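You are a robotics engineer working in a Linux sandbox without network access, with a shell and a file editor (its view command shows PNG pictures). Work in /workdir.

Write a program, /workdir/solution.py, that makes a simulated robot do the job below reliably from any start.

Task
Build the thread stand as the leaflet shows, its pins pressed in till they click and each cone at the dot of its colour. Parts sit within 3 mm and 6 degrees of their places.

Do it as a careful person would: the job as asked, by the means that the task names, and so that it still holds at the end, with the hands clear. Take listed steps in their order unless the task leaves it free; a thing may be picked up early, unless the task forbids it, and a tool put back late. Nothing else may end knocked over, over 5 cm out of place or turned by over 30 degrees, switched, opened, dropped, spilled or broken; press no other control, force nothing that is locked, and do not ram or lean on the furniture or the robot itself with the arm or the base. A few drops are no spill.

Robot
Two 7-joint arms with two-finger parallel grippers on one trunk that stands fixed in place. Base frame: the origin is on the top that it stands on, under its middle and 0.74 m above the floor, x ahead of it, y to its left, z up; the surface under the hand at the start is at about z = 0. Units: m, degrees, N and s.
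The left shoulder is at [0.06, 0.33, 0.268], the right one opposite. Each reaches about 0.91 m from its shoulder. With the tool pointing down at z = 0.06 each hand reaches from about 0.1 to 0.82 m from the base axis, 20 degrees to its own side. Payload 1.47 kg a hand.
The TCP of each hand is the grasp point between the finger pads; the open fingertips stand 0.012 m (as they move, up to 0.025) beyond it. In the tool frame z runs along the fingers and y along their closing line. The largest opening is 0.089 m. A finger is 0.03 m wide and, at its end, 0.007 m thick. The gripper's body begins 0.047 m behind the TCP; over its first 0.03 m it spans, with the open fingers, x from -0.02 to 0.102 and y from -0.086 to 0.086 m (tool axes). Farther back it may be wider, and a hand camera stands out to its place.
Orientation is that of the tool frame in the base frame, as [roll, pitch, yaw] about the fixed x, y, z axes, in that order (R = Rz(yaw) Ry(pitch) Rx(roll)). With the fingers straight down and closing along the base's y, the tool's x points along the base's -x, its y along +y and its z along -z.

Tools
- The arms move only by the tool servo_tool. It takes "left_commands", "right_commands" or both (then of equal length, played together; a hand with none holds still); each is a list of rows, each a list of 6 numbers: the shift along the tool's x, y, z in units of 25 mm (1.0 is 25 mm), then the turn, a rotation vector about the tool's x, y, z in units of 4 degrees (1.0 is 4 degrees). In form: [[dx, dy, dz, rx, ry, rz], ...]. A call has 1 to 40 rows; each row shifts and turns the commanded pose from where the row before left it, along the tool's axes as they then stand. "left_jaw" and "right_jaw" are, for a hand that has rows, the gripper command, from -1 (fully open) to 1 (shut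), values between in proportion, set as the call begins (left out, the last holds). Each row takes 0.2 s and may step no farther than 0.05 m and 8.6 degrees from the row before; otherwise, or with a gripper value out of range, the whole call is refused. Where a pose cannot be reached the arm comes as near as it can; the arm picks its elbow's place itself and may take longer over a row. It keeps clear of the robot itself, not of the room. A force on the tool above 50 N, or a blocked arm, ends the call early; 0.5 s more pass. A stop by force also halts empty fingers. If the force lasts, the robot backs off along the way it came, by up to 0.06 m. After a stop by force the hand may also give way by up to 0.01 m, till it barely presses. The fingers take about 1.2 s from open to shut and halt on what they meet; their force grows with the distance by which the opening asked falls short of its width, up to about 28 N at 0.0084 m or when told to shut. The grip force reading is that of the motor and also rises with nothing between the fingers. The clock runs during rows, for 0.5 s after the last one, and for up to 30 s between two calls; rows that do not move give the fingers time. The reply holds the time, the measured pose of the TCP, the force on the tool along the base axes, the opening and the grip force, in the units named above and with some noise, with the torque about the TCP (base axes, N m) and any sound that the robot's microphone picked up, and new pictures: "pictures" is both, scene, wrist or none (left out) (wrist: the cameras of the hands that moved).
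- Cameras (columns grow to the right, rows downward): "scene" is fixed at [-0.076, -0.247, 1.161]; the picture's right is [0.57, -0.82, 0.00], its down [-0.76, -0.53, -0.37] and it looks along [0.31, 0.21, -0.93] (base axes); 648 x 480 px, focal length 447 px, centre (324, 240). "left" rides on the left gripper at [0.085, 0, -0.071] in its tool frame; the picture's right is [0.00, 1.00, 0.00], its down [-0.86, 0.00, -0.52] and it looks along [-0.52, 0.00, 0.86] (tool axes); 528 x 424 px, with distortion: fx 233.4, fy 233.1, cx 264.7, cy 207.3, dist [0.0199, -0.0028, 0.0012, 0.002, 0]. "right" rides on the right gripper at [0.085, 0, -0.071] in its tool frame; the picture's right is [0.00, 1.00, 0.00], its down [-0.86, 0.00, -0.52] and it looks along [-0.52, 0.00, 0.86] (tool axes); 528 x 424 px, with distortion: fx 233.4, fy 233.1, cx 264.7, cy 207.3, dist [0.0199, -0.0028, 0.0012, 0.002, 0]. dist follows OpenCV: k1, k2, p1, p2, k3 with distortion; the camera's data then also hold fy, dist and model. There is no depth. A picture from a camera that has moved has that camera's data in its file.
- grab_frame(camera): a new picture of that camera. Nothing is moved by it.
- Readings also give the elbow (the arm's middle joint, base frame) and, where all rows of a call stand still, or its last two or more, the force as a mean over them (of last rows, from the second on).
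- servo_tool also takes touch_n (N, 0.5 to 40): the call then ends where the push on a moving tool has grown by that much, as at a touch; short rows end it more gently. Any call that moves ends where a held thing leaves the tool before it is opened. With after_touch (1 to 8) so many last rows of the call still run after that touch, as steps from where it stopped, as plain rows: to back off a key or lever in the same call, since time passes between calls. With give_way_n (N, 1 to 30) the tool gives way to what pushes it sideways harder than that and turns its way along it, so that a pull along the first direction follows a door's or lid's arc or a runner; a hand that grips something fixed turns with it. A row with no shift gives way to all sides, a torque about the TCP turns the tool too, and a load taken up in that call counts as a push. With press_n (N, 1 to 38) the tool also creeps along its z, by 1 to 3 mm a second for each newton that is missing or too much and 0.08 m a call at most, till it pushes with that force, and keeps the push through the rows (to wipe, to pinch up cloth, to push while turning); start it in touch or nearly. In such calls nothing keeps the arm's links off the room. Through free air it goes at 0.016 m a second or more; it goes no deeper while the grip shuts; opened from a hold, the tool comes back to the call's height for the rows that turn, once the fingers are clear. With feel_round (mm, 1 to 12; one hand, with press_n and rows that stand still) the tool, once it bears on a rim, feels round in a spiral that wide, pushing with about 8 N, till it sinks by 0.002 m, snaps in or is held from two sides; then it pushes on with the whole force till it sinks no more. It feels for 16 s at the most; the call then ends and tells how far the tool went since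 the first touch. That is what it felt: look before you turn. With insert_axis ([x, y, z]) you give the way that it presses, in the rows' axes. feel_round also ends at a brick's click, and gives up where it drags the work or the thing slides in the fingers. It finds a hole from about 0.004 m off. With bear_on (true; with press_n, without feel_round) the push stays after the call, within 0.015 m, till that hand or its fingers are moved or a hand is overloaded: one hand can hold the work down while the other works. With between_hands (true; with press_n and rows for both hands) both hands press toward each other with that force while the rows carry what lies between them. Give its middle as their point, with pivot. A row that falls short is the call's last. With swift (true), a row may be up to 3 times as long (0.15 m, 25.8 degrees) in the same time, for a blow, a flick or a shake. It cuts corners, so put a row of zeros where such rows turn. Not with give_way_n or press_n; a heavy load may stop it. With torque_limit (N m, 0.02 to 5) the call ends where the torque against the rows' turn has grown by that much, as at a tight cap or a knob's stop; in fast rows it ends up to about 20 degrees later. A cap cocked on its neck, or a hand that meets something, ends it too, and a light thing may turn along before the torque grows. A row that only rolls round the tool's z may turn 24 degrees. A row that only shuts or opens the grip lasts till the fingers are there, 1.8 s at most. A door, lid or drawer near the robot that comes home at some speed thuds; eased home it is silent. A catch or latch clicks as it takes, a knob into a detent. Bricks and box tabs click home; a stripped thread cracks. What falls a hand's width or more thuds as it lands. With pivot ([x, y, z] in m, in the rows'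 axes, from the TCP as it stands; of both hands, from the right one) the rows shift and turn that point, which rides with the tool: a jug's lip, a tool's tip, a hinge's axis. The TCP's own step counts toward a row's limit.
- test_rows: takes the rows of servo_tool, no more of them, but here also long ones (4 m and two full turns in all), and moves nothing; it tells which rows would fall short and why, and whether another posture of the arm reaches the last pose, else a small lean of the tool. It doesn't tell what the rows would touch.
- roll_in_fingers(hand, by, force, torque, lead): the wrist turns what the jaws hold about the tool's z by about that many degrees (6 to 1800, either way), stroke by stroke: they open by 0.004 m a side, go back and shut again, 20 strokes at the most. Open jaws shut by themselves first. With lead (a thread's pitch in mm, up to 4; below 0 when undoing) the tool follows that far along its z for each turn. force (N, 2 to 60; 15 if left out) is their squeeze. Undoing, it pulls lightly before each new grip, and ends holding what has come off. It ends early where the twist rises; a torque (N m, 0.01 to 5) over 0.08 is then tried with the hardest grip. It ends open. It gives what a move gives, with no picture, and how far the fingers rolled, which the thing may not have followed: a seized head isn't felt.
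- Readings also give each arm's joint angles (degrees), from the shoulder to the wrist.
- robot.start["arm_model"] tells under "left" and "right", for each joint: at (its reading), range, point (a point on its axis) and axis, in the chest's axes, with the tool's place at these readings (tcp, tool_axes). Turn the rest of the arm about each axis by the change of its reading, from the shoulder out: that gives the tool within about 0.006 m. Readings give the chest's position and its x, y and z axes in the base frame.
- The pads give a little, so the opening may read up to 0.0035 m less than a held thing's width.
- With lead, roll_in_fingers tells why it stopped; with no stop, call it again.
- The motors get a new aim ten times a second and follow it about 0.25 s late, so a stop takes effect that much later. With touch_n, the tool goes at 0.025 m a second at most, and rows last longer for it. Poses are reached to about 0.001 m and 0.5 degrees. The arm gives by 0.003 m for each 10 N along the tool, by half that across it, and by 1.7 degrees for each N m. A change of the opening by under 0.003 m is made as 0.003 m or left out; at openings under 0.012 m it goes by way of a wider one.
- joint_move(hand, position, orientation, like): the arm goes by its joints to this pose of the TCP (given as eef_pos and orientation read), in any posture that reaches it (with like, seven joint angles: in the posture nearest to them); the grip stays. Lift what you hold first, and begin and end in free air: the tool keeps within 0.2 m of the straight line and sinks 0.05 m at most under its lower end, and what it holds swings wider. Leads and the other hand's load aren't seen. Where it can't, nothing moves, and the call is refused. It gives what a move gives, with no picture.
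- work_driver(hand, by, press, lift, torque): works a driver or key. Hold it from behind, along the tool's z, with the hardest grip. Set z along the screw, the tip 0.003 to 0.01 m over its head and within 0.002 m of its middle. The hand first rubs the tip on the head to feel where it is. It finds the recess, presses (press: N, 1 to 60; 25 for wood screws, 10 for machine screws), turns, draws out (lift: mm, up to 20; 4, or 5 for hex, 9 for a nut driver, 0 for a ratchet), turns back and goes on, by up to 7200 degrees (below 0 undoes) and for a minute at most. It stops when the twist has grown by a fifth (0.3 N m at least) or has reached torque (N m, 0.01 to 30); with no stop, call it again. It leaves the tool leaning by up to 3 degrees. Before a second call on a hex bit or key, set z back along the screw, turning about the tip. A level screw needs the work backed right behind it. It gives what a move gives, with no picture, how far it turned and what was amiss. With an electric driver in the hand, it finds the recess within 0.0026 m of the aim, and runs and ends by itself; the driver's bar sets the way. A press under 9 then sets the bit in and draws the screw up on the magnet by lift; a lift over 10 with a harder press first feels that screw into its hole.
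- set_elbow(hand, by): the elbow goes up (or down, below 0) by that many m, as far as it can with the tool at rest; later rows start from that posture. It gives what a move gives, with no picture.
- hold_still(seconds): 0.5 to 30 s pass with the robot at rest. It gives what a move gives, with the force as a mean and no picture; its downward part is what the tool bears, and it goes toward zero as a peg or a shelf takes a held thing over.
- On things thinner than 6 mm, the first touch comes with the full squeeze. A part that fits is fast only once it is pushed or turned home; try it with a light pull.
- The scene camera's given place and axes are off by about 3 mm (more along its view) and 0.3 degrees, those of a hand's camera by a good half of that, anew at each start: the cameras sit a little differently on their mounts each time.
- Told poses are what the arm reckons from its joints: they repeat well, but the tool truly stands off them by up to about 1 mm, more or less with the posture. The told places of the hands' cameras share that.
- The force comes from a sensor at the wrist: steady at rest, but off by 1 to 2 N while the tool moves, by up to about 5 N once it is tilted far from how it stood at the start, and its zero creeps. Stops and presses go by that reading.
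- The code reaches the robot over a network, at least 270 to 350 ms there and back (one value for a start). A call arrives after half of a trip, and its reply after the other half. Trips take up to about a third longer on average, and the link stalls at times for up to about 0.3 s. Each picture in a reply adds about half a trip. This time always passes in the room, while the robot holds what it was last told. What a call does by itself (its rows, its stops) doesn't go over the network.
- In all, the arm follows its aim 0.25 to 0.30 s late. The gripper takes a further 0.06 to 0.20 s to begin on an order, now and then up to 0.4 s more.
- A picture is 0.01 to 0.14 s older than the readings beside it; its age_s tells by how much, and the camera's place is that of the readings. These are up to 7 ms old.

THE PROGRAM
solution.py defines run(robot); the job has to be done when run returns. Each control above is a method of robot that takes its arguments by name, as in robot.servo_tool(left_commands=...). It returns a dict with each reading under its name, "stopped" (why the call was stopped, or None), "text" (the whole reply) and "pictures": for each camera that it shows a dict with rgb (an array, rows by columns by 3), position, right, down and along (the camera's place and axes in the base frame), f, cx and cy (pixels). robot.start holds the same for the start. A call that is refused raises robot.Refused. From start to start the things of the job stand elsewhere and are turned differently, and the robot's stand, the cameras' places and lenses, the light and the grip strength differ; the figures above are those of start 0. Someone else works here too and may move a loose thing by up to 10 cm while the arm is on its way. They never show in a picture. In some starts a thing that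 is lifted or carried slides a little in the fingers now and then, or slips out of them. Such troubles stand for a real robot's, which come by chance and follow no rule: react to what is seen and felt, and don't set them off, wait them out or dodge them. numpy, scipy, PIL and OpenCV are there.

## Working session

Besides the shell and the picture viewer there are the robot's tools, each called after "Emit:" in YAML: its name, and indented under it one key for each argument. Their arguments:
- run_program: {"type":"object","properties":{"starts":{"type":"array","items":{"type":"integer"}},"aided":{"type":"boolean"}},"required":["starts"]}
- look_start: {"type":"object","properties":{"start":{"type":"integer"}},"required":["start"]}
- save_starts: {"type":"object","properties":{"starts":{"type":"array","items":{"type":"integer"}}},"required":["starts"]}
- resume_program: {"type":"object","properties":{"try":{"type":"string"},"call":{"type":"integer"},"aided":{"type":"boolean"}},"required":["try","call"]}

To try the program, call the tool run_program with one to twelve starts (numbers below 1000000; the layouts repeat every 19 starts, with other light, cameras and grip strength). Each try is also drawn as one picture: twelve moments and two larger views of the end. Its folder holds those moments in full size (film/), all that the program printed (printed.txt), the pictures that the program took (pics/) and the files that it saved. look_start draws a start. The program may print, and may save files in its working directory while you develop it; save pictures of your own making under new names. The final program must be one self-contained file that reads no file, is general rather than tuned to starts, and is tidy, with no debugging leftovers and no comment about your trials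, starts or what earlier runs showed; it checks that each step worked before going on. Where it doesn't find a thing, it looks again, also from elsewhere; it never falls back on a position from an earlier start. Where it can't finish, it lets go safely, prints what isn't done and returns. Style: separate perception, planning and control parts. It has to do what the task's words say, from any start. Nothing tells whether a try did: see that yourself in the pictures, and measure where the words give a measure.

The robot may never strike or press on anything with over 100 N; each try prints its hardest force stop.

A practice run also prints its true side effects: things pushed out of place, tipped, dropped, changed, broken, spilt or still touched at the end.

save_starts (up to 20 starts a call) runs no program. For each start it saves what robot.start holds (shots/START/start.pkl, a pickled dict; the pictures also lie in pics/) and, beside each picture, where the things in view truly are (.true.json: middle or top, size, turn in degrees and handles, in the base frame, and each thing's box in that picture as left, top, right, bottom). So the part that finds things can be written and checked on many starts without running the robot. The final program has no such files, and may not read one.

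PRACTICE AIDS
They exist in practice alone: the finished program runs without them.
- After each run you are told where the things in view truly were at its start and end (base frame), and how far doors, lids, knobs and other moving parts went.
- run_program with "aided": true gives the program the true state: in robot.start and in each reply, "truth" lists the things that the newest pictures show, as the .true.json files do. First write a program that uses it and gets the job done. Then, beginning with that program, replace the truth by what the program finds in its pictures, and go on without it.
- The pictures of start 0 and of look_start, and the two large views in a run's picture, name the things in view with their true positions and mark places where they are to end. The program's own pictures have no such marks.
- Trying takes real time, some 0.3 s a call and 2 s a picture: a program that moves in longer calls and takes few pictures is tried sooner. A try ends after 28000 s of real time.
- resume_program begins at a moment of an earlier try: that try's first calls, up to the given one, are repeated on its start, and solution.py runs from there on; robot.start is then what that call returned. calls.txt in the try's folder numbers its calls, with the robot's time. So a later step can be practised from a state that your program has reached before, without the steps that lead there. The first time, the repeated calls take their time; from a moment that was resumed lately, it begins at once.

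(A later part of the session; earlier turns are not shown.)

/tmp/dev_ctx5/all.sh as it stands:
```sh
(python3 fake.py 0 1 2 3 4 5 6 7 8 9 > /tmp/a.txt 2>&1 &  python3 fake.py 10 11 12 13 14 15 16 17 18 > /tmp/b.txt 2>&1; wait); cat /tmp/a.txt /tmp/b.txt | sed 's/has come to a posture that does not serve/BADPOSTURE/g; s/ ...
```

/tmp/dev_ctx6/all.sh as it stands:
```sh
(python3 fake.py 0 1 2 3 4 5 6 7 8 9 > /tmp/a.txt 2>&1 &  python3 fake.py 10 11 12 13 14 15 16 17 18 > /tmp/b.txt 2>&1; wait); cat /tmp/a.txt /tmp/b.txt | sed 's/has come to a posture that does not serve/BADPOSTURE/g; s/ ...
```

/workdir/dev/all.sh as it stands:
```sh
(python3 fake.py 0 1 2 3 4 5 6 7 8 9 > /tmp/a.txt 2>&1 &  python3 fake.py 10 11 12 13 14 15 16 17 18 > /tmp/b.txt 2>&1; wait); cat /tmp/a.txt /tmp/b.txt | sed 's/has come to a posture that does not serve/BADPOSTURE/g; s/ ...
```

```bash
cd /workdir/dev; cat p3d_scene.py
```

```text
# =====================================================================================
# Perception: what stands where
# =====================================================================================

SURE, DOUBTFUL = 0.55, 0.35  # support above which a thing is taken as found, and below which as gone


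def levelled(pose, z=0.0):
    return Pose((*pose.p[:2], z), rot_z(pose.yaw))


def overlap(thing, solids):
    """How deep the core of a thing lies in any of the solids."""
    core = thing.pose @ thing.kind.hull[:, :3]
    return max((-(solid.distance(core) - 0.5 * thing.kind.hull[:, 3]).min() for solid in solids), default=-1.0)


class Scene:
    """The base, the two boards, the loose parts and the parts built so far (these in the base's frame)."""

    def __init__(self):
        self.fixtures = {}
        self.furniture = []
        self.loose = []
        self.built = []
        self.dot_hues = []

    @property
    def base(self):
        return self.fixtures[BASE].pose

    def in_place(self, thing):
        return thing.placed(self.base) if thing in self.built else thing

    def at_station(self, x):
        return [thing for thing in self.built if abs(thing.pose.p[0] - x) < 0.02]

    def is_built(self, kind, x):
        return any(thing.kind is kind for thing in self.at_station(x))

    def solids(self, *left_out):
        """The solids of all loose and built parts."""
        return [solid for thing in self.loose + self.built if thing not in left_out
                for solid in self.in_place(thing).solids]

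    def covers(self, *left_out):
        """The solids of the parts whose places are sure."""
        return self.solids(*left_out, *[thing for thing in self.loose if thing.support < DOUBTFUL])

    def screens(self, *left_out):
        """What may hide a part: the other parts, the furniture, and what stands up from the base and the boards."""
        raised = [solid for thing in self.fixtures.values() for solid in thing.solids[1:]]
        return self.covers(*left_out) + self.furniture + raised

    def supports(self):
        return [TABLE] + [solid for thing in self.fixtures.values() for solid in thing.solids]

    def level_at(self, point, margin=0.0):
        """Height of the table, board, pin rack or base plate under a point."""
        plates = [solid for kind, thing in self.fixtures.items() for solid in thing.solids[:1 + (kind is PIN_BOARD)]]
        foot = vec(*point[:2], 0.004)[None]
        return max([2 * plate.half[2] for plate in plates if plate.distance(foot) <= margin], default=0.0)

    def levels_under(self, thing):
        return sorted({self.level_at(point, 0.004) for point in thing.pose @ thing.kind.hull[:, :3]})

    def is_on_table(self, points, border=0.0):
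        """Which points lie over the table, that far inside its near and right edges."""
        right = self.fixtures[PIN_BOARD].pose.p[1] - TABLE_WIDTH_FROM_PIN_BOARD
        return (points[..., 0] > 0.02 + border) & (points[..., 1] > right + border)

    def room_at(self, points, level=BOARD_TOP):
        """How far points are from anything that stands up from a level."""
        solids = self.solids() + self.furniture + COLUMNS + HEAD_POST + self.supports()
        tall = [solid for solid in solids if solid.pose.p[2] + np.abs(solid.pose.R[2]) @ solid.half > level + 0.003]
        return np.min([solid.distance(points) for solid in tall], 0)

    def open_spots(self, kind, near, count=6):
        """Level places, nearest to a point first, with room for a part and for a hand around it."""
        grid = np.array([(x, y, 0.03) for x in np.arange(0.18, 0.5, 0.03) for y in np.arange(-0.6, 0.6, 0.03)])
        grid = grid[self.is_on_table(grid, 0.14)]
        boards = [self.fixtures[board].solids[0] for board in (PIN_BOARD, CONE_BOARD)]
        edge = np.min([np.abs(replace(board, half=board.half + EZ).distance(grid)) for board in boards], 0)
        costs = (np.linalg.norm((grid - near)[:, :2], axis=1) + 50 * np.maximum(kind.half_length - edge, 0)
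                 + 10 * np.maximum(kind.half_length + 0.07 - self.room_at(grid), 0))
        spots = []
        for spot in grid[np.argsort(costs)]:
            if len(spots) < count and all(norm((spot - other)[:2]) > 0.08 for other in spots):
                spots.append(vec(*spot[:2], self.level_at(spot)))
        return spots

    def ways_out(self, pad, count=4):
        """The shifts, best first, that slide a pad along its level to a place with more room."""
        level, rated = self.level_at(pad.middle), []
        for side, length in itertools.product(np.radians(range(0, 360, 20)), (0.02, 0.04, 0.07)):
            way = length * rot_z(side) @ EX
            room = self.room_at(np.linspace(pad.middle, pad.middle + way, 5), level)
            levels = {self.level_at(pad.middle + way + shift[:3]) for shift in shifts(0.009)}
            if levels == {level} and room.min() > min(room[0], pad.kind.half_length) - 0.002:
                rated.append((0.1 * length - min(room[-1], 0.08), way))
        return [way for _, way in sorted(rated, key=lambda pair: pair[0])[:count]]

    @contextlib.contextmanager
    def without(self, things):
        """The scene as it would be with some loose parts taken away."""
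        loose, self.loose = self.loose, [thing for thing in self.loose if thing not in things]
        try:
            yield
        finally:
            self.loose = loose

    def missing(self, kind):
        """How many parts of a kind are neither built in nor known to lie somewhere."""
        return NEEDED[kind] - sum(t.kind is kind for t in self.built) - len(self.at_hand(kind))

    def at_hand(self, kind, hue=None):
        return [t for t in self.loose if t.kind is kind and t.support >= DOUBTFUL and hue in (None, t.hue)]

    # ---- base and boards

    def spot_fixture(self, views, kind, low, high):
        """Searches a patch of the table for the base or a board."""
        found = [refit([view], thing, 2 * kind.cell, 0.004, self.covers())
                 for view in views for thing in candidates([view], kind, "standing", low, high, 6)]
        found = [thing for thing in found if thing.seen >= 0.6 * len(kind.outline)]
        found = [thing for thing in found if thing.support >= (0.8 if kind is BASE else 0.62)]
        if found:
            self.move_fixture(kind, max(found, key=weight_of).pose)
        return bool(found)

    def furnish(self):
        """Places the walls, the leaflet and the tub, which stand around the pin board."""
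        self.furniture = [solid.moved(Pose(self.fixtures[PIN_BOARD].pose.p)) for solid in AROUND_PIN_BOARD]

    def move_fixture(self, kind, pose):
        """Notes a new place of the base or a board; what stands in a board's slots goes along."""
        pose, before = levelled(pose), self.fixtures.get(kind)
        for part, (board, slots) in SLOTS.items():
            if board is kind and before is None:
                self.loose += [Thing(part, pose @ slot, IN_SLOT, 1.0) for slot in slots]
            elif board is kind:
                for thing in self.loose:
                    if thing.kind is part and thing.rest == IN_SLOT:
                        thing.pose = pose @ min(slots, key=lambda slot: norm(before.pose @ slot.p - thing.pose.p))
        self.fixtures[kind] = Thing(kind, pose)

    def adjust_board(self, views, kind):
        """Fits a board to close views, from its known place and from those near it that the views suggest."""
        board = self.fixtures[kind]
        guesses = [board] + candidates(views, kind, "standing", board.pose.p[:2] - 0.08, board.pose.p[:2] + 0.08, 4)
        best = max((refit(views, guess, 0.006, 0.001, self.covers()) for guess in guesses), key=weight_of)
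        if best.support >= SURE:
            self.move_fixture(kind, best.pose)

    def sight_base(self, views, screens=()):
        """The base as these views show it from its known place."""
        return refit(views, self.fixtures[BASE], 0.002, 0.001, self.covers() + list(screens),
                     BASE.outline + BOSS_HOLES)

    def anchor(self, view, base, screens=()):
        """Shifts a view's camera so that it sees the base at a given pose; tells whether the base was clear in it."""
        seen = self.sight_base([view], screens)
        view.pose = base @ seen.pose.inv() @ view.pose
        return seen.seen >= 40 and seen.support >= SURE

    def read_dots(self, views):
        """Notes the hues of the dots, and returns the camera's tint, which the pale plate gives away."""
        tint = np.median(colours_of(views, PLATE_FACE, self.base), 0) / PLATE_COLOUR
        hues = [hue_of(colours_of(views, dot, self.base) / tint, 0.1) for dot in DOTS]
        if None not in hues:
            self.dot_hues = hues
        return tint

    # ---- built parts

    def sight_top(self, views, rod, screens):
        """How far the top of a built pin or mast, which has some play, stands aside of its foot."""
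        upright, height = rod.placed(self.base), rod.kind.height
        seen = refit_widely(views, upright, upright.pose, vec(0.0003, 0.0003, 0.0005, 0.03, 0.03, 0),
                            tilts(0.005 / height), self.covers(rod) + screens)
        is_clear = seen.support >= SURE and seen.seen >= 30
        return is_clear * height * seen.pose.axis * vec(1, 1, 0)

    def sight_built(self, views, thing):
        """A part that has just been let go, as the views show it: in its seat, or stuck above it."""
        placed = thing.placed(self.base)
        base = self.sight_base(views, placed.solids)
        base = base.pose if base.support >= DOUBTFUL else self.base
        placed, starts = thing.placed(base), [vec(0, 0, rise, 0, 0, 0) for rise in (0, 0.006, 0.012)]
        seen = refit_widely(views, placed, Pose(placed.middle), vec(0.002, 0.002, 0.003, 0.03, 0.03, 0.02), starts,
                            self.covers(*self.at_station(thing.pose.p[0])))
        return seen.placed(base.inv())

    # ---- loose parts

    def _dot_hue_of(self, views, cone):
        hue = hue_of(colours_of(views, THREAD, cone.pose), 0.3)
        if hue is not None:
            nearest = min(self.dot_hues, key=lambda dot: hue_gap(dot, hue))
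            if hue_gap(nearest, hue) < 30:
                return nearest
        return None

    def note_dropped(self, thing):
        """A part that has left a hand may stand right below, until it has been seen somewhere."""
        lowest = (thing.pose @ np.outer([0, thing.kind.height], EZ))[:, 2].min()
        self.loose.append(Thing(thing.kind, thing.pose.raised(self.level_at(thing.middle) - lowest), DROPPED))

    def forget_unsure(self, kind):
        self.loose = [thing for thing in self.loose if thing.kind is not kind or thing.support >= DOUBTFUL]

    def sight_loose(self, views, thing, shift, screens):
        """A loose part as the views show it near its known place."""
        if thing.rest in thing.kind.rests:
            return self._borne(refit(views, thing, shift, 0.001, screens, tilt=0.02))
        if thing.rest == IN_BASE:
            play = vec(0.001, 0.001, 0.003, 0.06, 0.06, 0)
            return refit_widely(views, thing, Pose(thing.pose.p + 0.008 * EZ), play, tilts(0.1), screens)
        return refit_widely(views, thing, frame_of(thing), play_of(thing, 0.001, 0.0005, 0.005), shifts(0.005), screens)

    def _borne(self, thing):
        """A resting part, raised as far as it seems to be sunk in what bears it."""
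        flat = laid_flat(thing, self.level_at(thing.middle))
        return replace(thing, pose=thing.pose.raised(max(flat.middle[2] - thing.middle[2], 0)))

    def _settled(self, views, thing, screens):
        """A resting part lies flat, unless it clearly leans on an edge or on another part."""
        levels = self.levels_under(thing)
        if len(levels) > 1 or levels == [PLATE_TOP]:
            play = play_of(thing, 0.002, 0.004, 0.1)
            thing = refit_widely(views, thing, frame_of(thing), play, tilts(0.13, 0.005), screens)
        flat = refit(views, laid_flat(thing, self.level_at(thing.middle)), 0.001, screens=screens)
        return self._borne(likeliest(flat, [thing], 0.08))

    def _upright_rods(self, kind):
        """A pin or mast in each place where one may stand: in a hole, or the mast about where it was dropped."""
        board, slots = SLOTS[kind]
        rods = [Thing(kind, self.fixtures[board].pose @ slot, IN_SLOT) for slot in slots]
        if kind is PIN:
            return rods + [Thing(kind, self.base @ Pose((x, 0, z)), IN_BASE)
                           for x in STATIONS if not self.at_station(x) for z in (0.021, 0.026)]
        dropped = [levelled(thing.pose, thing.pose.p[2]) for thing in self.loose
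                   if thing.kind is kind and thing.rest == DROPPED and thing.pose.axis[2] > 0.9]
        return rods + [Thing(kind, pose.shifted(start[:3]), DROPPED) for pose in dropped for start in shifts(0.012)]

    def spot(self, views, kind, centre, radius):
        """Searches the table around a point for parts of a kind, but for lying rods; keeps the best of all known."""
        if kind in SLOTS:
            guesses = [thing for thing in self._upright_rods(kind) if norm((thing.middle - centre)[:2]) < radius]
        else:
            guesses = [replace(thing, pose=thing.pose.raised(self.level_at(thing.middle))) for rest in kind.rests
                       for level in ((0, RACK_TOP) if kind is PAD else (0,))
                       for thing in candidates(views, kind, rest, centre[:2] - radius, centre[:2] + radius, 8, level)]
        screens = self.screens(*[thing for thing in self.loose if thing.kind is kind])
        found = []
        for guess in guesses:
            thing = self.sight_loose(views, guess, 2 * kind.cell, screens)
            if thing.rest in kind.rests:
                thing = self._settled(views, thing, screens)
            if kind is CONE:
                thing.hue = self._dot_hue_of(views, thing)
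            if thing.support >= SURE and thing.seen >= 0.25 * len(kind.outline) and (
                    kind is not CONE or thing.hue is not None):
                found.append(thing)
        self._keep_best(kind, found)

    def hints(self, view, kind, centre, radius):
        """What one view shows around a point that may be a lying rod of a kind, the likeliest first."""
        screens = self.screens()
        walls = self.furniture + HEAD_POST + COLUMNS
        hints = []
        for rod in sorted((lying_pins if kind is PIN else lying_masts)(view, centre, radius), key=lambda t: -t.support):
            core = rod.pose @ kind.hull[:, :3]
            if (rod.support >= DOUBTFUL and np.abs(rod.middle - centre)[:2].max() < radius
                    and self.is_on_table(rod.middle) and not any(rod.is_like(hint) for hint in hints)
                    and np.median(np.min([wall.distance(core) for wall in walls], 0)) > 0.002
                    and hidden_by(screens, view.pose.p, core).mean() < 0.6):
                hints.append(rod)
        return hints

    def _rods_behind(self, sightings):
        """Where a rod may lie by several (view, rod) sightings: where two cross, or where one meets a level."""
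        for view, rod in sightings:
            for level in (0, BOARD_TOP, PLATE_TOP):
                lowered = slid_to_level(view, rod, level)
                if level <= self.level_at(lowered.middle) + 0.001:
                    yield lowered
        yield from filter(None, map(crossed, itertools.combinations(sightings, 2)))

    def confirm(self, views, hint):
        """Notes a lying rod if close views from several sides agree on one about a hint; tells whether they do."""
        kind, screens = hint.kind, self.screens() + self.fixtures[BASE].solids[:1]
        sightings = [(view, rod) for view in views for rod in self.hints(view, kind, hint.middle, 0.04)[:2]]
        rods = [refit(views, rod, 0.003, 0.003, screens, tilt=0.05) for rod in self._rods_behind(sightings)]
        fits = [self._borne(refit(views, way, 0.002, 0.002, screens, tilt=0.03))
                for rod in sorted(rods, key=weight_of)[-3:] for way in ways_to_lie(self._borne(rod))]
        fits = [less_run_on(views, fit, screens) for fit in fits if overlap(fit, self.supports()) < 0.001]
        if not fits:
            return False
        best = self._settled(views, max(fits, key=weight_of), screens)
        if less_run_on(views, best, screens).support < 0.5 or not shows_both_sides(views, best, screens):
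            return False
        self._keep_best(kind, [best])
        return best in self.loose

    def _keep_best(self, kind, found):
        built = [self.in_place(thing) for thing in self.built if thing.kind is kind]
        others = [thing for thing in self.loose if thing.kind is not kind]
        taken = self.furniture + HEAD_POST + COLUMNS + self.solids(*self.loose)
        kept = []
        for thing in sorted(found + [t for t in self.loose if t.kind is kind], key=lambda t: -t.support):
            rivals = kept + [t for t in others if t.support > thing.support]
            if (len(kept) + len(built) < NEEDED[kind] and not any(map(thing.is_like, built))
                    and overlap(thing, taken + [solid for t in rivals for solid in t.solids]) < 0
                    and (thing.hue is None or thing.hue not in [t.hue for t in kept + built])):
                kept.append(thing)
        self.loose = others + kept

    def check(self, view, but):
        """The loose parts, but for one, that the view should show and does not."""
        gone = []
        for thing in self.loose:
            if (thing is not but and thing.kind not in SLOTS and thing.support >= DOUBTFUL
                    and norm(thing.middle - view.pose.p) < 0.35 and view.shows(thing.middle[None], border=25)):
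                seen = refit([view], thing, 0.003, 0.001, self.screens(thing))
                if seen.seen >= 0.3 * len(thing.kind.outline) and seen.support < 0.25:
                    gone.append(thing)
        return gone
```

```bash
cd /workdir; cmp solution.py dev/final029.py && echo same
```

```text
same
```

Emit:
run_program:
  starts: [178,179,180,181,182,183,184,185,186,187,188,189]

```text
start 178: the program ran to its end; ended at 1064 s after 502 calls; force stops 0; side effects: none; picture: runs/029_start178/film.png
truly, at the start (base frame, m): thread stand base middle [0.246, 0.03, 0.024], turned -157.0 degrees; cone holder middle [0.497, 0.489, 0.02], turned 92.0 degrees; blue overlocking cone middle [0.226, -0.355, 0.064], turned -154.0 degrees; felt pad middle [0.245, 0.26, 0.013], turned -90.0 degrees; cone holder middle [0.42, 0.348, 0.029], turned -90.0 degrees; green overlocking cone middle [0.375, -0.365, 0.064], turned -90.0 degrees; felt pad middle [0.333, 0.37, 0.013], turned -90.0 degrees; cone holder middle [0.42, 0.281, 0.029], turned -90.0 degrees; red overlocking cone middle [0.265, -0.265, 0.064], turned -90.0 degrees; felt pad middle [0.333, 0.26, 0.013], turned -90.0 degrees; cone holder middle [0.42, 0.214, 0.029], turned -90.0 degrees; yellow overlocking cone middle [0.354, -0.267, 0.064], turned 132.0 degrees; guide mast middle [0.49, -0.335, 0.109], turned -90.0 degrees; thread guide middle [0.365, -0.456, 0.023], turned 0.0 degrees; spool pin middle [0.5, 0.415, 0.057], turned -90.0 degrees; spool pin middle [0.5, 0.348, 0.057], turned -90.0 degrees
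truly, at the end (base frame, m): thread stand base middle [0.246, 0.03, 0.024], turned -157.0 degrees; felt pad middle [0.198, 0.004, 0.021], turned -156.0 degrees; blue overlocking cone middle [0.374, 0.078, 0.08], turned -151.0 degrees; felt pad middle [0.299, 0.046, 0.021], turned -70.0 degrees; green overlocking cone middle [0.298, 0.046, 0.08], turned -46.0 degrees; felt pad middle [0.123, -0.027, 0.021], turned 164.0 degrees; red overlocking cone middle [0.198, 0.005, 0.08], turned -47.0 degrees; felt pad middle [0.373, 0.077, 0.021], turned -127.0 degrees; yellow overlocking cone middle [0.124, -0.025, 0.08], turned -142.0 degrees; guide mast middle [0.248, 0.025, 0.117], turned 23.0 degrees; thread guide middle [0.248, 0.025, 0.214], turned 23.0 degrees; thread stand leaflet middle [0.64, 0.375, 0.133], turned -90.0 degrees; cone board middle [0.365, -0.355, 0.02], turned -90.0 degrees; pin board middle [0.364, 0.315, 0.019], turned -90.0 degrees
spool pin 1: done
spool pin 2: done
spool pin 3: done
spool pin 4: done
felt pad 1: done
felt pad 2: the felt pad has slipped out of the left hand
felt pad 2: the left hand did not get where it should (stopped in row 2 (left hand): the held thing left the tool; the commanded pose is now the measured one)
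felt pad 2: done
felt pad 3: done
felt pad 4: done
cone holder 1: done
cone holder 2: done
cone holder 3: done
cone holder 4: done
cone 1: done
cone 2: the right hand did not get where it should (stopped in row 5 (right hand): the held thing left the tool; the commanded pose is now the measured one)
cone 2: done
cone 3: done
cone 4: done
mast: done
guide: done
The thread stand is built.

start 179: the program ran to its end; ended at 1034 s after 481 calls; force stops 0; side effects: none; picture: runs/029_start179/film.png
truly, at the start (base frame, m): thread stand base middle [0.294, 0.09, 0.024], turned 160.0 degrees; felt pad middle [0.245, 0.52, 0.013], turned -90.0 degrees; cone holder middle [0.438, 0.634, 0.02], turned -2.0 degrees; blue overlocking cone middle [0.086, -0.166, 0.055], turned 67.0 degrees; felt pad middle [0.245, 0.41, 0.013], turned -90.0 degrees; cone holder middle [0.42, 0.498, 0.029], turned -90.0 degrees; green overlocking cone middle [0.293, -0.244, 0.064], turned -3.0 degrees; felt pad middle [0.333, 0.52, 0.013], turned -90.0 degrees; cone holder middle [0.42, 0.431, 0.029], turned -90.0 degrees; felt pad middle [0.333, 0.41, 0.013], turned -90.0 degrees; cone holder middle [0.42, 0.364, 0.029], turned -90.0 degrees; yellow overlocking cone middle [0.374, -0.168, 0.064], turned -165.0 degrees; guide mast middle [0.49, -0.185, 0.109], turned -90.0 degrees; thread guide middle [0.365, -0.306, 0.023], turned 0.0 degrees; spool pin middle [0.5, 0.565, 0.057], turned -90.0 degrees; spool pin middle [0.5, 0.498, 0.057], turned -90.0 degrees
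truly, at the end (base frame, m): thread stand base middle [0.294, 0.09, 0.024], turned 160.0 degrees; felt pad middle [0.24, 0.103, 0.021], turned 170.0 degrees; blue overlocking cone middle [0.419, 0.04, 0.08], turned -13.0 degrees; felt pad middle [0.345, 0.066, 0.021], turned -132.0 degrees; green overlocking cone middle [0.343, 0.065, 0.08], turned 37.0 degrees; felt pad middle [0.166, 0.129, 0.021], turned -147.0 degrees; red overlocking cone middle [0.24, 0.103, 0.08], turned -50.0 degrees; felt pad middle [0.419, 0.039, 0.021], turned -151.0 degrees; yellow overlocking cone middle [0.165, 0.13, 0.08], turned -145.0 degrees; guide mast middle [0.292, 0.084, 0.117], turned -20.0 degrees; thread guide middle [0.292, 0.084, 0.214], turned -20.0 degrees; pin board middle [0.365, 0.465, 0.019], turned -90.0 degrees
spool pin 1: done
spool pin 2: done
spool pin 3: done
spool pin 4: done
felt pad 1: done
felt pad 2: the left hand did not get where it should (stopped in row 1 (left hand): the held thing left the tool; the commanded pose is now the measured one)
felt pad 2: done
felt pad 3: done
felt pad 4: done
cone holder 1: done
cone holder 2: done
cone holder 3: done
cone holder 4: done
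cone 1: done
cone 2: done
cone 3: done
cone 4: done
mast: it has not stayed in its place
mast: done
guide: done
The thread stand is built.

start 180: the program ran to its end; ended at 1006 s after 476 calls; force stops 0; side effects: none; picture: runs/029_start180/film.png
truly, at the start (base frame, m): thread stand base middle [0.304, 0.1, 0.024], turned 150.0 degrees; felt pad middle [0.245, 0.52, 0.013], turned -90.0 degrees; cone holder middle [0.455, 0.663, 0.02], turned 150.0 degrees; blue overlocking cone middle [0.109, -0.162, 0.055], turned -82.0 degrees; felt pad middle [0.245, 0.41, 0.013], turned -90.0 degrees; cone holder middle [0.42, 0.498, 0.029], turned -90.0 degrees; green overlocking cone middle [0.348, -0.218, 0.064], turned 98.0 degrees; felt pad middle [0.333, 0.52, 0.013], turned -90.0 degrees; cone holder middle [0.42, 0.431, 0.029], turned -90.0 degrees; red overlocking cone middle [0.265, -0.115, 0.064], turned -90.0 degrees; felt pad middle [0.333, 0.41, 0.013], turned -90.0 degrees; cone holder middle [0.42, 0.364, 0.029], turned -90.0 degrees; yellow overlocking cone middle [0.375, -0.115, 0.064], turned -90.0 degrees; guide mast middle [0.49, -0.185, 0.109], turned -90.0 degrees; thread guide middle [0.318, -0.334, 0.022], turned 156.0 degrees; spool pin middle [0.5, 0.565, 0.057], turned -90.0 degrees
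truly, at the end (base frame, m): thread stand base middle [0.304, 0.1, 0.024], turned 150.0 degrees; felt pad middle [0.253, 0.123, 0.021], turned -161.0 degrees; blue overlocking cone middle [0.419, 0.029, 0.08], turned -131.0 degrees; felt pad middle [0.349, 0.069, 0.021], turned -141.0 degrees; green overlocking cone middle [0.349, 0.068, 0.08], turned 108.0 degrees; felt pad middle [0.183, 0.162, 0.021], turned -159.0 degrees; red overlocking cone middle [0.255, 0.122, 0.08], turned -79.0 degrees; felt pad middle [0.418, 0.029, 0.021], turned -140.0 degrees; yellow overlocking cone middle [0.184, 0.161, 0.08], turned -79.0 degrees; guide mast middle [0.301, 0.095, 0.117], turned 150.0 degrees; thread guide middle [0.301, 0.095, 0.214], turned 151.0 degrees; pin board middle [0.364, 0.465, 0.019], turned -90.0 degrees
spool pin 1: done
spool pin 2: done
spool pin 3: done
spool pin 4: done
felt pad 1: the felt pad is not between the fingers
felt pad 1: done
felt pad 2: the felt pad has slipped out of the left hand
felt pad 2: done
felt pad 3: done
felt pad 4: done
cone holder 1: done
cone holder 2: done
cone holder 3: done
cone holder 4: done
cone 1: done
cone 2: done
cone 3: done
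cone 4: done
mast: done
guide: done
The thread stand is built.

start 181: the program ran to its end; ended at 1018 s after 465 calls; force stops 0; side effects: none; picture: runs/029_start181/film.png
truly, at the start (base frame, m): thread stand base middle [0.254, -0.017, 0.024], turned -150.0 degrees; felt pad middle [0.195, 0.37, 0.013], turned -90.0 degrees; cone holder middle [0.442, 0.54, 0.02], turned 70.0 degrees; blue overlocking cone middle [0.201, -0.393, 0.064], turned 175.0 degrees; felt pad middle [0.195, 0.26, 0.013], turned -90.0 degrees; cone holder middle [0.37, 0.348, 0.029], turned -90.0 degrees; green overlocking cone middle [0.288, -0.382, 0.064], turned 29.0 degrees; felt pad middle [0.283, 0.37, 0.013], turned -90.0 degrees; cone holder middle [0.367, 0.497, 0.02], turned 133.0 degrees; felt pad middle [0.283, 0.26, 0.013], turned -90.0 degrees; cone holder middle [0.37, 0.214, 0.029], turned -90.0 degrees; yellow overlocking cone middle [0.331, -0.28, 0.064], turned -41.0 degrees; guide mast middle [0.436, -0.339, 0.109], turned -91.0 degrees; thread guide middle [0.309, -0.458, 0.023], turned -1.0 degrees; spool pin middle [0.45, 0.415, 0.057], turned -90.0 degrees; spool pin middle [0.45, 0.348, 0.057], turned -90.0 degrees
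truly, at the end (base frame, m): thread stand base middle [0.253, -0.017, 0.024], turned -150.0 degrees; felt pad middle [0.208, -0.049, 0.021], turned -169.0 degrees; blue overlocking cone middle [0.374, 0.046, 0.08], turned -131.0 degrees; felt pad middle [0.305, 0.005, 0.021], turned -79.0 degrees; green overlocking cone middle [0.303, 0.005, 0.08], turned 78.0 degrees; felt pad middle [0.14, -0.089, 0.021], turned 179.0 degrees; red overlocking cone middle [0.209, -0.048, 0.08], turned -98.0 degrees; felt pad middle [0.374, 0.045, 0.021], turned -121.0 degrees; yellow overlocking cone middle [0.14, -0.087, 0.08], turned -11.0 degrees; guide mast middle [0.257, -0.021, 0.117], turned 30.0 degrees; thread guide middle [0.257, -0.021, 0.214], turned 30.0 degrees; thread stand leaflet middle [0.59, 0.375, 0.133], turned -90.0 degrees; pin board middle [0.316, 0.315, 0.019], turned -90.0 degrees; cone board middle [0.311, -0.357, 0.02], turned -91.0 degrees
spool pin 1: done
spool pin 2: done
spool pin 3: done
spool pin 4: done
felt pad 1: done
felt pad 2: done
felt pad 3: done
felt pad 4: done
cone holder 1: done
cone holder 2: done
cone holder 3: done
cone holder 4: done
cone 1: done
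cone 2: done
cone 3: done
cone 4: done
mast: done
guide: done
The thread stand is built.

start 182: the program ran to its end; ended at 1003 s after 445 calls; force stops 0; side effects: none; picture: runs/029_start182/film.png
truly, at the start (base frame, m): thread stand base middle [0.25, -0.121, 0.024], turned -98.0 degrees; felt pad middle [0.245, 0.27, 0.013], turned -90.0 degrees; cone holder middle [0.449, 0.408, 0.02], turned 10.0 degrees; blue overlocking cone middle [0.245, -0.482, 0.064], turned 124.0 degrees; felt pad middle [0.245, 0.16, 0.013], turned -90.0 degrees; cone holder middle [0.42, 0.248, 0.029], turned -90.0 degrees; green overlocking cone middle [0.339, -0.487, 0.064], turned -164.0 degrees; felt pad middle [0.333, 0.27, 0.013], turned -90.0 degrees; cone holder middle [0.42, 0.181, 0.029], turned -90.0 degrees; red overlocking cone middle [0.265, -0.365, 0.064], turned -90.0 degrees; felt pad middle [0.333, 0.16, 0.013], turned -90.0 degrees; cone holder middle [0.42, 0.114, 0.029], turned -90.0 degrees; yellow overlocking cone middle [0.412, -0.355, 0.064], turned 25.0 degrees; guide mast middle [0.49, -0.435, 0.109], turned -90.0 degrees; thread guide middle [0.275, -0.576, 0.022], turned -171.0 degrees; spool pin middle [0.5, 0.315, 0.057], turned -90.0 degrees
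truly, at the end (base frame, m): thread stand base middle [0.25, -0.121, 0.024], turned -98.0 degrees; felt pad middle [0.248, -0.176, 0.021], turned 132.0 degrees; blue overlocking cone middle [0.274, 0.01, 0.08], turned -134.0 degrees; felt pad middle [0.275, 0.011, 0.021], turned -129.0 degrees; green overlocking cone middle [0.262, -0.068, 0.08], turned -102.0 degrees; felt pad middle [0.237, -0.256, 0.021], turned -134.0 degrees; red overlocking cone middle [0.247, -0.178, 0.08], turned -49.0 degrees; felt pad middle [0.263, -0.067, 0.021], turned -129.0 degrees; yellow overlocking cone middle [0.236, -0.257, 0.08], turned 67.0 degrees; guide mast middle [0.256, -0.122, 0.117], turned -98.0 degrees; thread guide middle [0.256, -0.123, 0.214], turned 82.0 degrees; thread stand leaflet middle [0.64, 0.275, 0.133], turned -90.0 degrees; pin board middle [0.365, 0.215, 0.019], turned -90.0 degrees; cone board middle [0.365, -0.455, 0.02], turned -90.0 degrees
spool pin 1: done
spool pin 2: done
spool pin 3: done
spool pin 4: done
felt pad 1: done
felt pad 2: done
felt pad 3: done
felt pad 4: done
cone holder 1: done
cone holder 2: done
cone holder 3: done
cone holder 4: done
cone 1: done
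cone 2: done
cone 3: done
cone 4: done
mast: done
guide: done
The thread stand is built.

start 183: the program ran to its end; ended at 1124 s after 503 calls; force stops 0; side effects: none; picture: runs/029_start183/film.png
truly, at the start (base frame, m): thread stand base middle [0.274, -0.051, 0.024], turned -164.0 degrees; felt pad middle [0.195, 0.37, 0.013], turned -90.0 degrees; cone holder middle [0.392, 0.494, 0.02], turned -148.0 degrees; blue overlocking cone middle [0.17, -0.332, 0.064], turned 0.0 degrees; felt pad middle [0.195, 0.26, 0.013], turned -90.0 degrees; cone holder middle [0.37, 0.348, 0.029], turned -90.0 degrees; green overlocking cone middle [0.288, -0.365, 0.064], turned 8.0 degrees; felt pad middle [0.283, 0.37, 0.013], turned -90.0 degrees; cone holder middle [0.37, 0.281, 0.029], turned -90.0 degrees; red overlocking cone middle [0.215, -0.261, 0.064], turned -89.0 degrees; felt pad middle [0.283, 0.26, 0.013], turned -90.0 degrees; cone holder middle [0.37, 0.214, 0.029], turned -90.0 degrees; yellow overlocking cone middle [0.356, -0.259, 0.064], turned -151.0 degrees; guide mast middle [0.441, -0.326, 0.109], turned -89.0 degrees; thread guide middle [0.318, -0.45, 0.023], turned 1.0 degrees; spool pin middle [0.45, 0.415, 0.057], turned -90.0 degrees
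truly, at the end (base frame, m): thread stand base middle [0.274, -0.051, 0.024], turned -164.0 degrees; felt pad middle [0.222, -0.072, 0.021], turned -115.0 degrees; blue overlocking cone middle [0.405, -0.017, 0.08], turned -85.0 degrees; felt pad middle [0.328, -0.041, 0.021], turned -95.0 degrees; green overlocking cone middle [0.328, -0.04, 0.08], turned 43.0 degrees; felt pad middle [0.145, -0.093, 0.021], turned 165.0 degrees; red overlocking cone middle [0.224, -0.071, 0.08], turned -32.0 degrees; felt pad middle [0.406, -0.019, 0.021], turned -113.0 degrees; yellow overlocking cone middle [0.145, -0.093, 0.08], turned -95.0 degrees; guide mast middle [0.276, -0.056, 0.117], turned 16.0 degrees; thread guide middle [0.276, -0.056, 0.214], turned 16.0 degrees; thread stand leaflet middle [0.595, 0.388, 0.133], turned -91.0 degrees; pin board middle [0.316, 0.315, 0.019], turned -90.0 degrees; cone board middle [0.316, -0.349, 0.02], turned -89.0 degrees
spool pin 1: done
spool pin 2: done
spool pin 3: done
spool pin 4: done
felt pad 1: done
felt pad 2: the felt pad has slipped out of the left hand
felt pad 2: the felt pad is not between the fingers
felt pad 2: done
felt pad 3: done
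felt pad 4: done
cone holder 1: done
cone holder 2: done
cone holder 3: done
cone holder 4: done
cone 1: done
cone 2: done
cone 3: done
cone 4: done
mast: done
guide: done
The thread stand is built.

start 184: the program ran to its end; ended at 1039 s after 492 calls; force stops 0; side effects: none; picture: runs/029_start184/film.png
truly, at the start (base frame, m): thread stand base middle [0.31, -0.17, 0.024], turned -90.0 degrees; felt pad middle [0.245, 0.22, 0.013], turned -90.0 degrees; cone holder middle [0.421, 0.351, 0.02], turned -51.0 degrees; blue overlocking cone middle [0.099, -0.497, 0.055], turned -132.0 degrees; felt pad middle [0.245, 0.11, 0.013], turned -90.0 degrees; cone holder middle [0.42, 0.198, 0.029], turned -90.0 degrees; green overlocking cone middle [0.325, -0.52, 0.064], turned 3.0 degrees; felt pad middle [0.333, 0.22, 0.013], turned -90.0 degrees; cone holder middle [0.42, 0.131, 0.029], turned -90.0 degrees; red overlocking cone middle [0.227, -0.401, 0.064], turned -68.0 degrees; felt pad middle [0.333, 0.11, 0.013], turned -90.0 degrees; cone holder middle [0.42, 0.064, 0.029], turned -90.0 degrees; yellow overlocking cone middle [0.349, -0.416, 0.064], turned -148.0 degrees; guide mast middle [0.49, -0.485, 0.109], turned -90.0 degrees; thread guide middle [0.365, -0.606, 0.023], turned 0.0 degrees; spool pin middle [0.5, 0.265, 0.057], turned -90.0 degrees
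truly, at the end (base frame, m): thread stand base middle [0.31, -0.17, 0.024], turned -90.0 degrees; felt pad middle [0.316, -0.305, 0.021], turned -81.0 degrees; blue overlocking cone middle [0.316, -0.036, 0.08], turned -2.0 degrees; felt pad middle [0.317, -0.114, 0.021], turned -144.0 degrees; green overlocking cone middle [0.315, -0.114, 0.08], turned 53.0 degrees; felt pad middle [0.316, -0.225, 0.021], turned -158.0 degrees; red overlocking cone middle [0.317, -0.226, 0.08], turned -18.0 degrees; felt pad middle [0.316, -0.035, 0.021], turned -119.0 degrees; yellow overlocking cone middle [0.316, -0.303, 0.08], turned -138.0 degrees; guide mast middle [0.316, -0.17, 0.117], turned 91.0 degrees; thread guide middle [0.316, -0.17, 0.214], turned 90.0 degrees; thread stand leaflet middle [0.64, 0.225, 0.133], turned -90.0 degrees; pin board middle [0.364, 0.166, 0.019], turned -90.0 degrees
spool pin 1: done
spool pin 2: done
spool pin 3: done
spool pin 4: done
felt pad 1: done
felt pad 2: done
felt pad 3: done
felt pad 4: done
cone holder 1: done
cone holder 2: done
cone holder 3: done
cone holder 4: done
cone 1: done
cone 2: done
cone 3: done
cone 4: done
mast: done
guide: done
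The thread stand is built.

start 185: the program ran to its end; ended at 1380 s after 617 calls; force stops 0; side effects: none; picture: runs/029_start185/film.png
truly, at the start (base frame, m): thread stand base middle [0.252, -0.008, 0.024], turned 133.0 degrees; felt pad middle [0.245, 0.37, 0.013], turned -90.0 degrees; cone holder middle [0.484, 0.498, 0.02], turned 126.0 degrees; blue overlocking cone middle [0.237, -0.389, 0.064], turned 17.0 degrees; felt pad middle [0.245, 0.26, 0.013], turned -90.0 degrees; cone holder middle [0.42, 0.348, 0.029], turned -90.0 degrees; green overlocking cone middle [0.335, -0.375, 0.064], turned 46.0 degrees; felt pad middle [0.333, 0.37, 0.013], turned -90.0 degrees; cone holder middle [0.42, 0.281, 0.029], turned -90.0 degrees; red overlocking cone middle [0.252, -0.259, 0.064], turned -87.0 degrees; felt pad middle [0.333, 0.26, 0.013], turned -90.0 degrees; cone holder middle [0.42, 0.214, 0.029], turned -90.0 degrees; yellow overlocking cone middle [0.346, -0.277, 0.064], turned 74.0 degrees; guide mast middle [0.481, -0.315, 0.109], turned -87.0 degrees; thread guide middle [0.266, -0.468, 0.022], turned 12.0 degrees; spool pin middle [0.5, 0.415, 0.057], turned -90.0 degrees
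truly, at the end (base frame, m): thread stand base middle [0.252, -0.008, 0.024], turned 133.0 degrees; felt pad middle [0.21, 0.028, 0.021], turned -178.0 degrees; blue overlocking cone middle [0.339, -0.113, 0.08], turned 108.0 degrees; felt pad middle [0.286, -0.051, 0.021], turned -137.0 degrees; green overlocking cone middle [0.287, -0.051, 0.08], turned 121.0 degrees; felt pad middle [0.156, 0.086, 0.021], turned 179.0 degrees; red overlocking cone middle [0.21, 0.028, 0.08], turned -35.0 degrees; felt pad middle [0.34, -0.112, 0.021], turned -117.0 degrees; yellow overlocking cone middle [0.156, 0.086, 0.08], turned 146.0 degrees; guide mast middle [0.248, -0.012, 0.117], turned -46.0 degrees; thread guide middle [0.248, -0.012, 0.214], turned -47.0 degrees; thread stand leaflet middle [0.643, 0.355, 0.133], turned -90.0 degrees; pin board middle [0.365, 0.315, 0.019], turned -90.0 degrees; cone board middle [0.357, -0.343, 0.02], turned -87.0 degrees
spool pin 1: done
spool pin 2: done
spool pin 3: done
spool pin 4: done
felt pad 1: done
felt pad 2: the felt pad is not between the fingers
felt pad 2: the felt pad has slipped out of the left hand
felt pad 2: done
felt pad 3: done
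felt pad 4: done
cone holder 1: done
cone holder 2: done
cone holder 3: done
cone holder 4: done
cone 1: done
cone 2: the cone has slipped out of the right hand
cone 2: done
cone 3: the cone has slipped out of the right hand
cone 3: done
cone 4: done
mast: done
guide: the guide has slipped out of the left hand
guide: done
The thread stand is built.

start 186: the program ran to its end; ended at 973 s after 455 calls; force stops 0; side effects: none; picture: runs/029_start186/film.png
truly, at the start (base frame, m): thread stand base middle [0.293, 0.103, 0.024], turned 171.0 degrees; felt pad middle [0.245, 0.52, 0.013], turned -90.0 degrees; cone holder middle [0.461, 0.662, 0.02], turned 76.0 degrees; felt pad middle [0.245, 0.41, 0.013], turned -90.0 degrees; cone holder middle [0.42, 0.498, 0.029], turned -90.0 degrees; green overlocking cone middle [0.375, -0.215, 0.064], turned -90.0 degrees; felt pad middle [0.333, 0.52, 0.013], turned -90.0 degrees; cone holder middle [0.42, 0.431, 0.029], turned -90.0 degrees; red overlocking cone middle [0.18, -0.002, 0.022], turned 84.0 degrees; felt pad middle [0.333, 0.41, 0.013], turned -90.0 degrees; cone holder middle [0.42, 0.364, 0.029], turned -90.0 degrees; yellow overlocking cone middle [0.395, -0.095, 0.064], turned 131.0 degrees; guide mast middle [0.49, -0.185, 0.109], turned -90.0 degrees; thread guide middle [0.365, -0.306, 0.023], turned 0.0 degrees; spool pin middle [0.5, 0.565, 0.057], turned -90.0 degrees; spool pin middle [0.5, 0.498, 0.057], turned -90.0 degrees
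truly, at the end (base frame, m): thread stand base middle [0.293, 0.103, 0.024], turned 171.0 degrees; felt pad middle [0.237, 0.106, 0.021], turned -179.0 degrees; blue overlocking cone middle [0.425, 0.077, 0.08], turned -156.0 degrees; felt pad middle [0.348, 0.089, 0.021], turned -138.0 degrees; green overlocking cone middle [0.347, 0.088, 0.08], turned -60.0 degrees; felt pad middle [0.158, 0.117, 0.021], turned 162.0 degrees; red overlocking cone middle [0.239, 0.106, 0.08], turned 131.0 degrees; felt pad middle [0.426, 0.077, 0.021], turned -140.0 degrees; yellow overlocking cone middle [0.16, 0.117, 0.08], turned 144.0 degrees; guide mast middle [0.292, 0.097, 0.117], turned 171.0 degrees; thread guide middle [0.292, 0.097, 0.214], turned -9.0 degrees; pin board middle [0.364, 0.465, 0.019], turned -90.0 degrees
spool pin 1: done
spool pin 2: done
spool pin 3: done
spool pin 4: done
felt pad 1: done
felt pad 2: done
felt pad 3: done
felt pad 4: done
cone holder 1: done
cone holder 2: done
cone holder 3: done
cone holder 4: done
cone 1: done
cone 2: done
cone 3: done
cone 4: done
mast: done
guide: done
The thread stand is built.

start 187: the program ran to its end; ended at 1060 s after 492 calls; force stops 0; side effects: none; picture: runs/029_start187/film.png
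truly, at the start (base frame, m): thread stand base middle [0.26, -0.172, 0.024], turned 85.0 degrees; felt pad middle [0.245, 0.22, 0.013], turned -90.0 degrees; cone holder middle [0.47, 0.386, 0.02], turned 67.0 degrees; blue overlocking cone middle [0.231, -0.529, 0.064], turned 43.0 degrees; felt pad middle [0.245, 0.11, 0.013], turned -90.0 degrees; cone holder middle [0.42, 0.198, 0.029], turned -90.0 degrees; green overlocking cone middle [0.347, -0.536, 0.064], turned 89.0 degrees; felt pad middle [0.333, 0.22, 0.013], turned -90.0 degrees; cone holder middle [0.42, 0.131, 0.029], turned -90.0 degrees; red overlocking cone middle [0.23, -0.419, 0.064], turned -79.0 degrees; felt pad middle [0.333, 0.11, 0.013], turned -90.0 degrees; cone holder middle [0.42, 0.064, 0.029], turned -90.0 degrees; yellow overlocking cone middle [0.339, -0.403, 0.064], turned 25.0 degrees; guide mast middle [0.49, -0.485, 0.109], turned -90.0 degrees; thread guide middle [0.365, -0.606, 0.023], turned 0.0 degrees; spool pin middle [0.5, 0.265, 0.057], turned -90.0 degrees
truly, at the end (base frame, m): thread stand base middle [0.26, -0.172, 0.024], turned 85.0 degrees; felt pad middle [0.259, -0.117, 0.021], turned 175.0 degrees; blue overlocking cone middle [0.24, -0.307, 0.08], turned 68.0 degrees; felt pad middle [0.241, -0.306, 0.021], turned -145.0 degrees; green overlocking cone middle [0.251, -0.226, 0.08], turned 134.0 degrees; felt pad middle [0.266, -0.037, 0.021], turned -124.0 degrees; red overlocking cone middle [0.26, -0.119, 0.08], turned -34.0 degrees; felt pad middle [0.249, -0.227, 0.021], turned -166.0 degrees; yellow overlocking cone middle [0.267, -0.039, 0.08], turned 69.0 degrees; guide mast middle [0.254, -0.172, 0.117], turned -95.0 degrees; thread guide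 middle [0.254, -0.172, 0.214], turned 85.0 degrees; thread stand leaflet middle [0.651, 0.22, 0.133], turned -90.0 degrees; pin board middle [0.366, 0.165, 0.019], turned -90.0 degrees
spool pin 1: done
spool pin 2: done
spool pin 3: done
spool pin 4: done
felt pad 1: the felt pad has slipped out of the left hand
felt pad 1: the left hand did not get where it should (stopped in row 1 (left hand): the held thing left the tool; the commanded pose is now the measured one)
felt pad 1: done
felt pad 2: done
felt pad 3: done
felt pad 4: done
cone holder 1: done
cone holder 2: done
cone holder 3: done
cone holder 4: done
cone 1: the right arm finds no way
cone 1: done
cone 2: done
cone 3: done
cone 4: done
mast: done
guide: done
The thread stand is built.

start 188: the program ran to its end; ended at 1297 s after 599 calls; force stops 0; side effects: none; picture: runs/029_start188/film.png
truly, at the start (base frame, m): thread stand base middle [0.318, -0.128, 0.024], turned 16.0 degrees; felt pad middle [0.245, 0.217, 0.013], turned -90.0 degrees; cone holder middle [0.435, 0.395, 0.02], turned -145.0 degrees; blue overlocking cone middle [0.258, -0.547, 0.064], turned -50.0 degrees; felt pad middle [0.245, 0.107, 0.013], turned -90.0 degrees; cone holder middle [0.42, 0.196, 0.029], turned -90.0 degrees; green overlocking cone middle [0.371, -0.514, 0.064], turned -88.0 degrees; felt pad middle [0.333, 0.218, 0.013], turned -90.0 degrees; cone holder middle [0.42, 0.129, 0.029], turned -90.0 degrees; red overlocking cone middle [0.257, -0.419, 0.064], turned -88.0 degrees; felt pad middle [0.333, 0.108, 0.013], turned -90.0 degrees; cone holder middle [0.42, 0.062, 0.029], turned -90.0 degrees; yellow overlocking cone middle [0.406, -0.415, 0.064], turned -175.0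 degrees; guide mast middle [0.484, -0.48, 0.109], turned -88.0 degrees; thread guide middle [0.365, -0.606, 0.023], turned 2.0 degrees; spool pin middle [0.499, 0.264, 0.057], turned -90.0 degrees
truly, at the end (base frame, m): thread stand base middle [0.318, -0.128, 0.024], turned 16.0 degrees; felt pad middle [0.448, -0.086, 0.021], turned 6.0 degrees; blue overlocking cone middle [0.186, -0.159, 0.08], turned 25.0 degrees; felt pad middle [0.187, -0.159, 0.021], turned -174.0 degrees; green overlocking cone middle [0.264, -0.137, 0.08], turned -41.0 degrees; felt pad middle [0.371, -0.107, 0.021], turned -155.0 degrees; red overlocking cone middle [0.37, -0.108, 0.08], turned -12.0 degrees; felt pad middle [0.263, -0.137, 0.021], turned -135.0 degrees; yellow overlocking cone middle [0.448, -0.085, 0.08], turned -139.0 degrees; guide mast middle [0.316, -0.122, 0.117], turned 15.0 degrees; thread guide middle [0.316, -0.122, 0.214], turned -164.0 degrees; thread stand leaflet middle [0.64, 0.225, 0.133], turned -90.0 degrees; pin board middle [0.364, 0.163, 0.019], turned -90.0 degrees; cone board middle [0.36, -0.505, 0.02], turned -88.0 degrees
spool pin 1: the spool pin has slipped out of the left hand
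spool pin 1: the spool pin has slipped out of the right hand
spool pin 1: the spool pin has slipped out of the right hand
spool pin 1: done
spool pin 2: done
spool pin 3: done
spool pin 4: done
felt pad 1: the left arm finds no way
felt pad 1: done
felt pad 2: done
felt pad 3: done
felt pad 4: done
cone holder 1: done
cone holder 2: done
cone holder 3: done
cone holder 4: done
cone 1: done
cone 2: the cone has slipped out of the right hand
cone 2: done
cone 3: done
cone 4: done
mast: done
guide: the guide has slipped out of the right hand
guide: done
The thread stand is built.

start 189: the program ran to its end; ended at 1004 s after 474 calls; force stops 0; side effects: none; picture: runs/029_start189/film.png
truly, at the start (base frame, m): thread stand base middle [0.26, -0.12, 0.024], turned -90.0 degrees; felt pad middle [0.195, 0.27, 0.013], turned -90.0 degrees; cone holder middle [0.37, 0.315, 0.029], turned -90.0 degrees; blue overlocking cone middle [0.215, -0.453, 0.064], turned 165.0 degrees; felt pad middle [0.195, 0.16, 0.013], turned -90.0 degrees; cone holder middle [0.37, 0.248, 0.029], turned -90.0 degrees; green overlocking cone middle [0.321, -0.488, 0.064], turned -124.0 degrees; felt pad middle [0.283, 0.27, 0.013], turned -90.0 degrees; cone holder middle [0.397, 0.416, 0.02], turned 154.0 degrees; red overlocking cone middle [0.215, -0.365, 0.064], turned -90.0 degrees; felt pad middle [0.283, 0.16, 0.013], turned -90.0 degrees; cone holder middle [0.37, 0.114, 0.029], turned -90.0 degrees; yellow overlocking cone middle [0.286, -0.334, 0.064], turned -1.0 degrees; guide mast middle [0.44, -0.435, 0.109], turned -90.0 degrees; thread guide middle [0.315, -0.556, 0.023], turned 0.0 degrees; spool pin middle [0.45, 0.315, 0.057], turned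 -90.0 degrees
truly, at the end (base frame, m): thread stand base middle [0.26, -0.12, 0.024], turned -90.0 degrees; felt pad middle [0.266, -0.255, 0.021], turned 21.0 degrees; blue overlocking cone middle [0.266, 0.015, 0.08], turned -145.0 degrees; felt pad middle [0.267, -0.064, 0.021], turned -140.0 degrees; green overlocking cone middle [0.265, -0.065, 0.08], turned -74.0 degrees; felt pad middle [0.266, -0.175, 0.021], turned -159.0 degrees; red overlocking cone middle [0.266, -0.175, 0.08], turned -40.0 degrees; felt pad middle [0.267, 0.016, 0.021], turned -121.0 degrees; yellow overlocking cone middle [0.266, -0.254, 0.08], turned 29.0 degrees; guide mast middle [0.266, -0.12, 0.117], turned -90.0 degrees; thread guide middle [0.266, -0.12, 0.214], turned 90.0 degrees; thread stand leaflet middle [0.59, 0.275, 0.133], turned -90.0 degrees; pin board middle [0.315, 0.215, 0.019], turned -90.0 degrees; cone board middle [0.315, -0.455, 0.02], turned -90.0 degrees
spool pin 1: done
spool pin 2: done
spool pin 3: done
spool pin 4: done
felt pad 1: done
felt pad 2: done
felt pad 3: done
felt pad 4: done
cone holder 1: done
cone holder 2: the cone holder is not between the fingers
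cone holder 2: done
cone holder 3: done
cone holder 4: done
cone 1: done
cone 2: done
cone 3: done
cone 4: done
mast: done
guide: done
The thread stand is built.
```

```bash
cd /workdir
ls runs/029_start178 runs/029_start178/film; ls runs/029_start178/pics | tail -8; tail -5 runs/029_start178/calls.txt
```

```text
runs/029_start178:
calls.txt
film
film.png
pics
printed.txt
solution.py

runs/029_start178/film:
00_0s.png
01_42s.png
02_93s.png
03_121s.png
04_172s.png
05_241s.png
06_352s.png
07_488s.png
08_670s.png
09_787s.png
10_923s.png
11_1064s.png
543_right.json
543_right.png
544_left.json
544_left.png
550_right.json
550_right.png
551_right.json
551_right.png
495 1057.2 s joint_move
496 1058.3 s joint_move
497 1060.2 s joint_move
498 1062.1 s joint_move
499 1064.2 s joint_move
```

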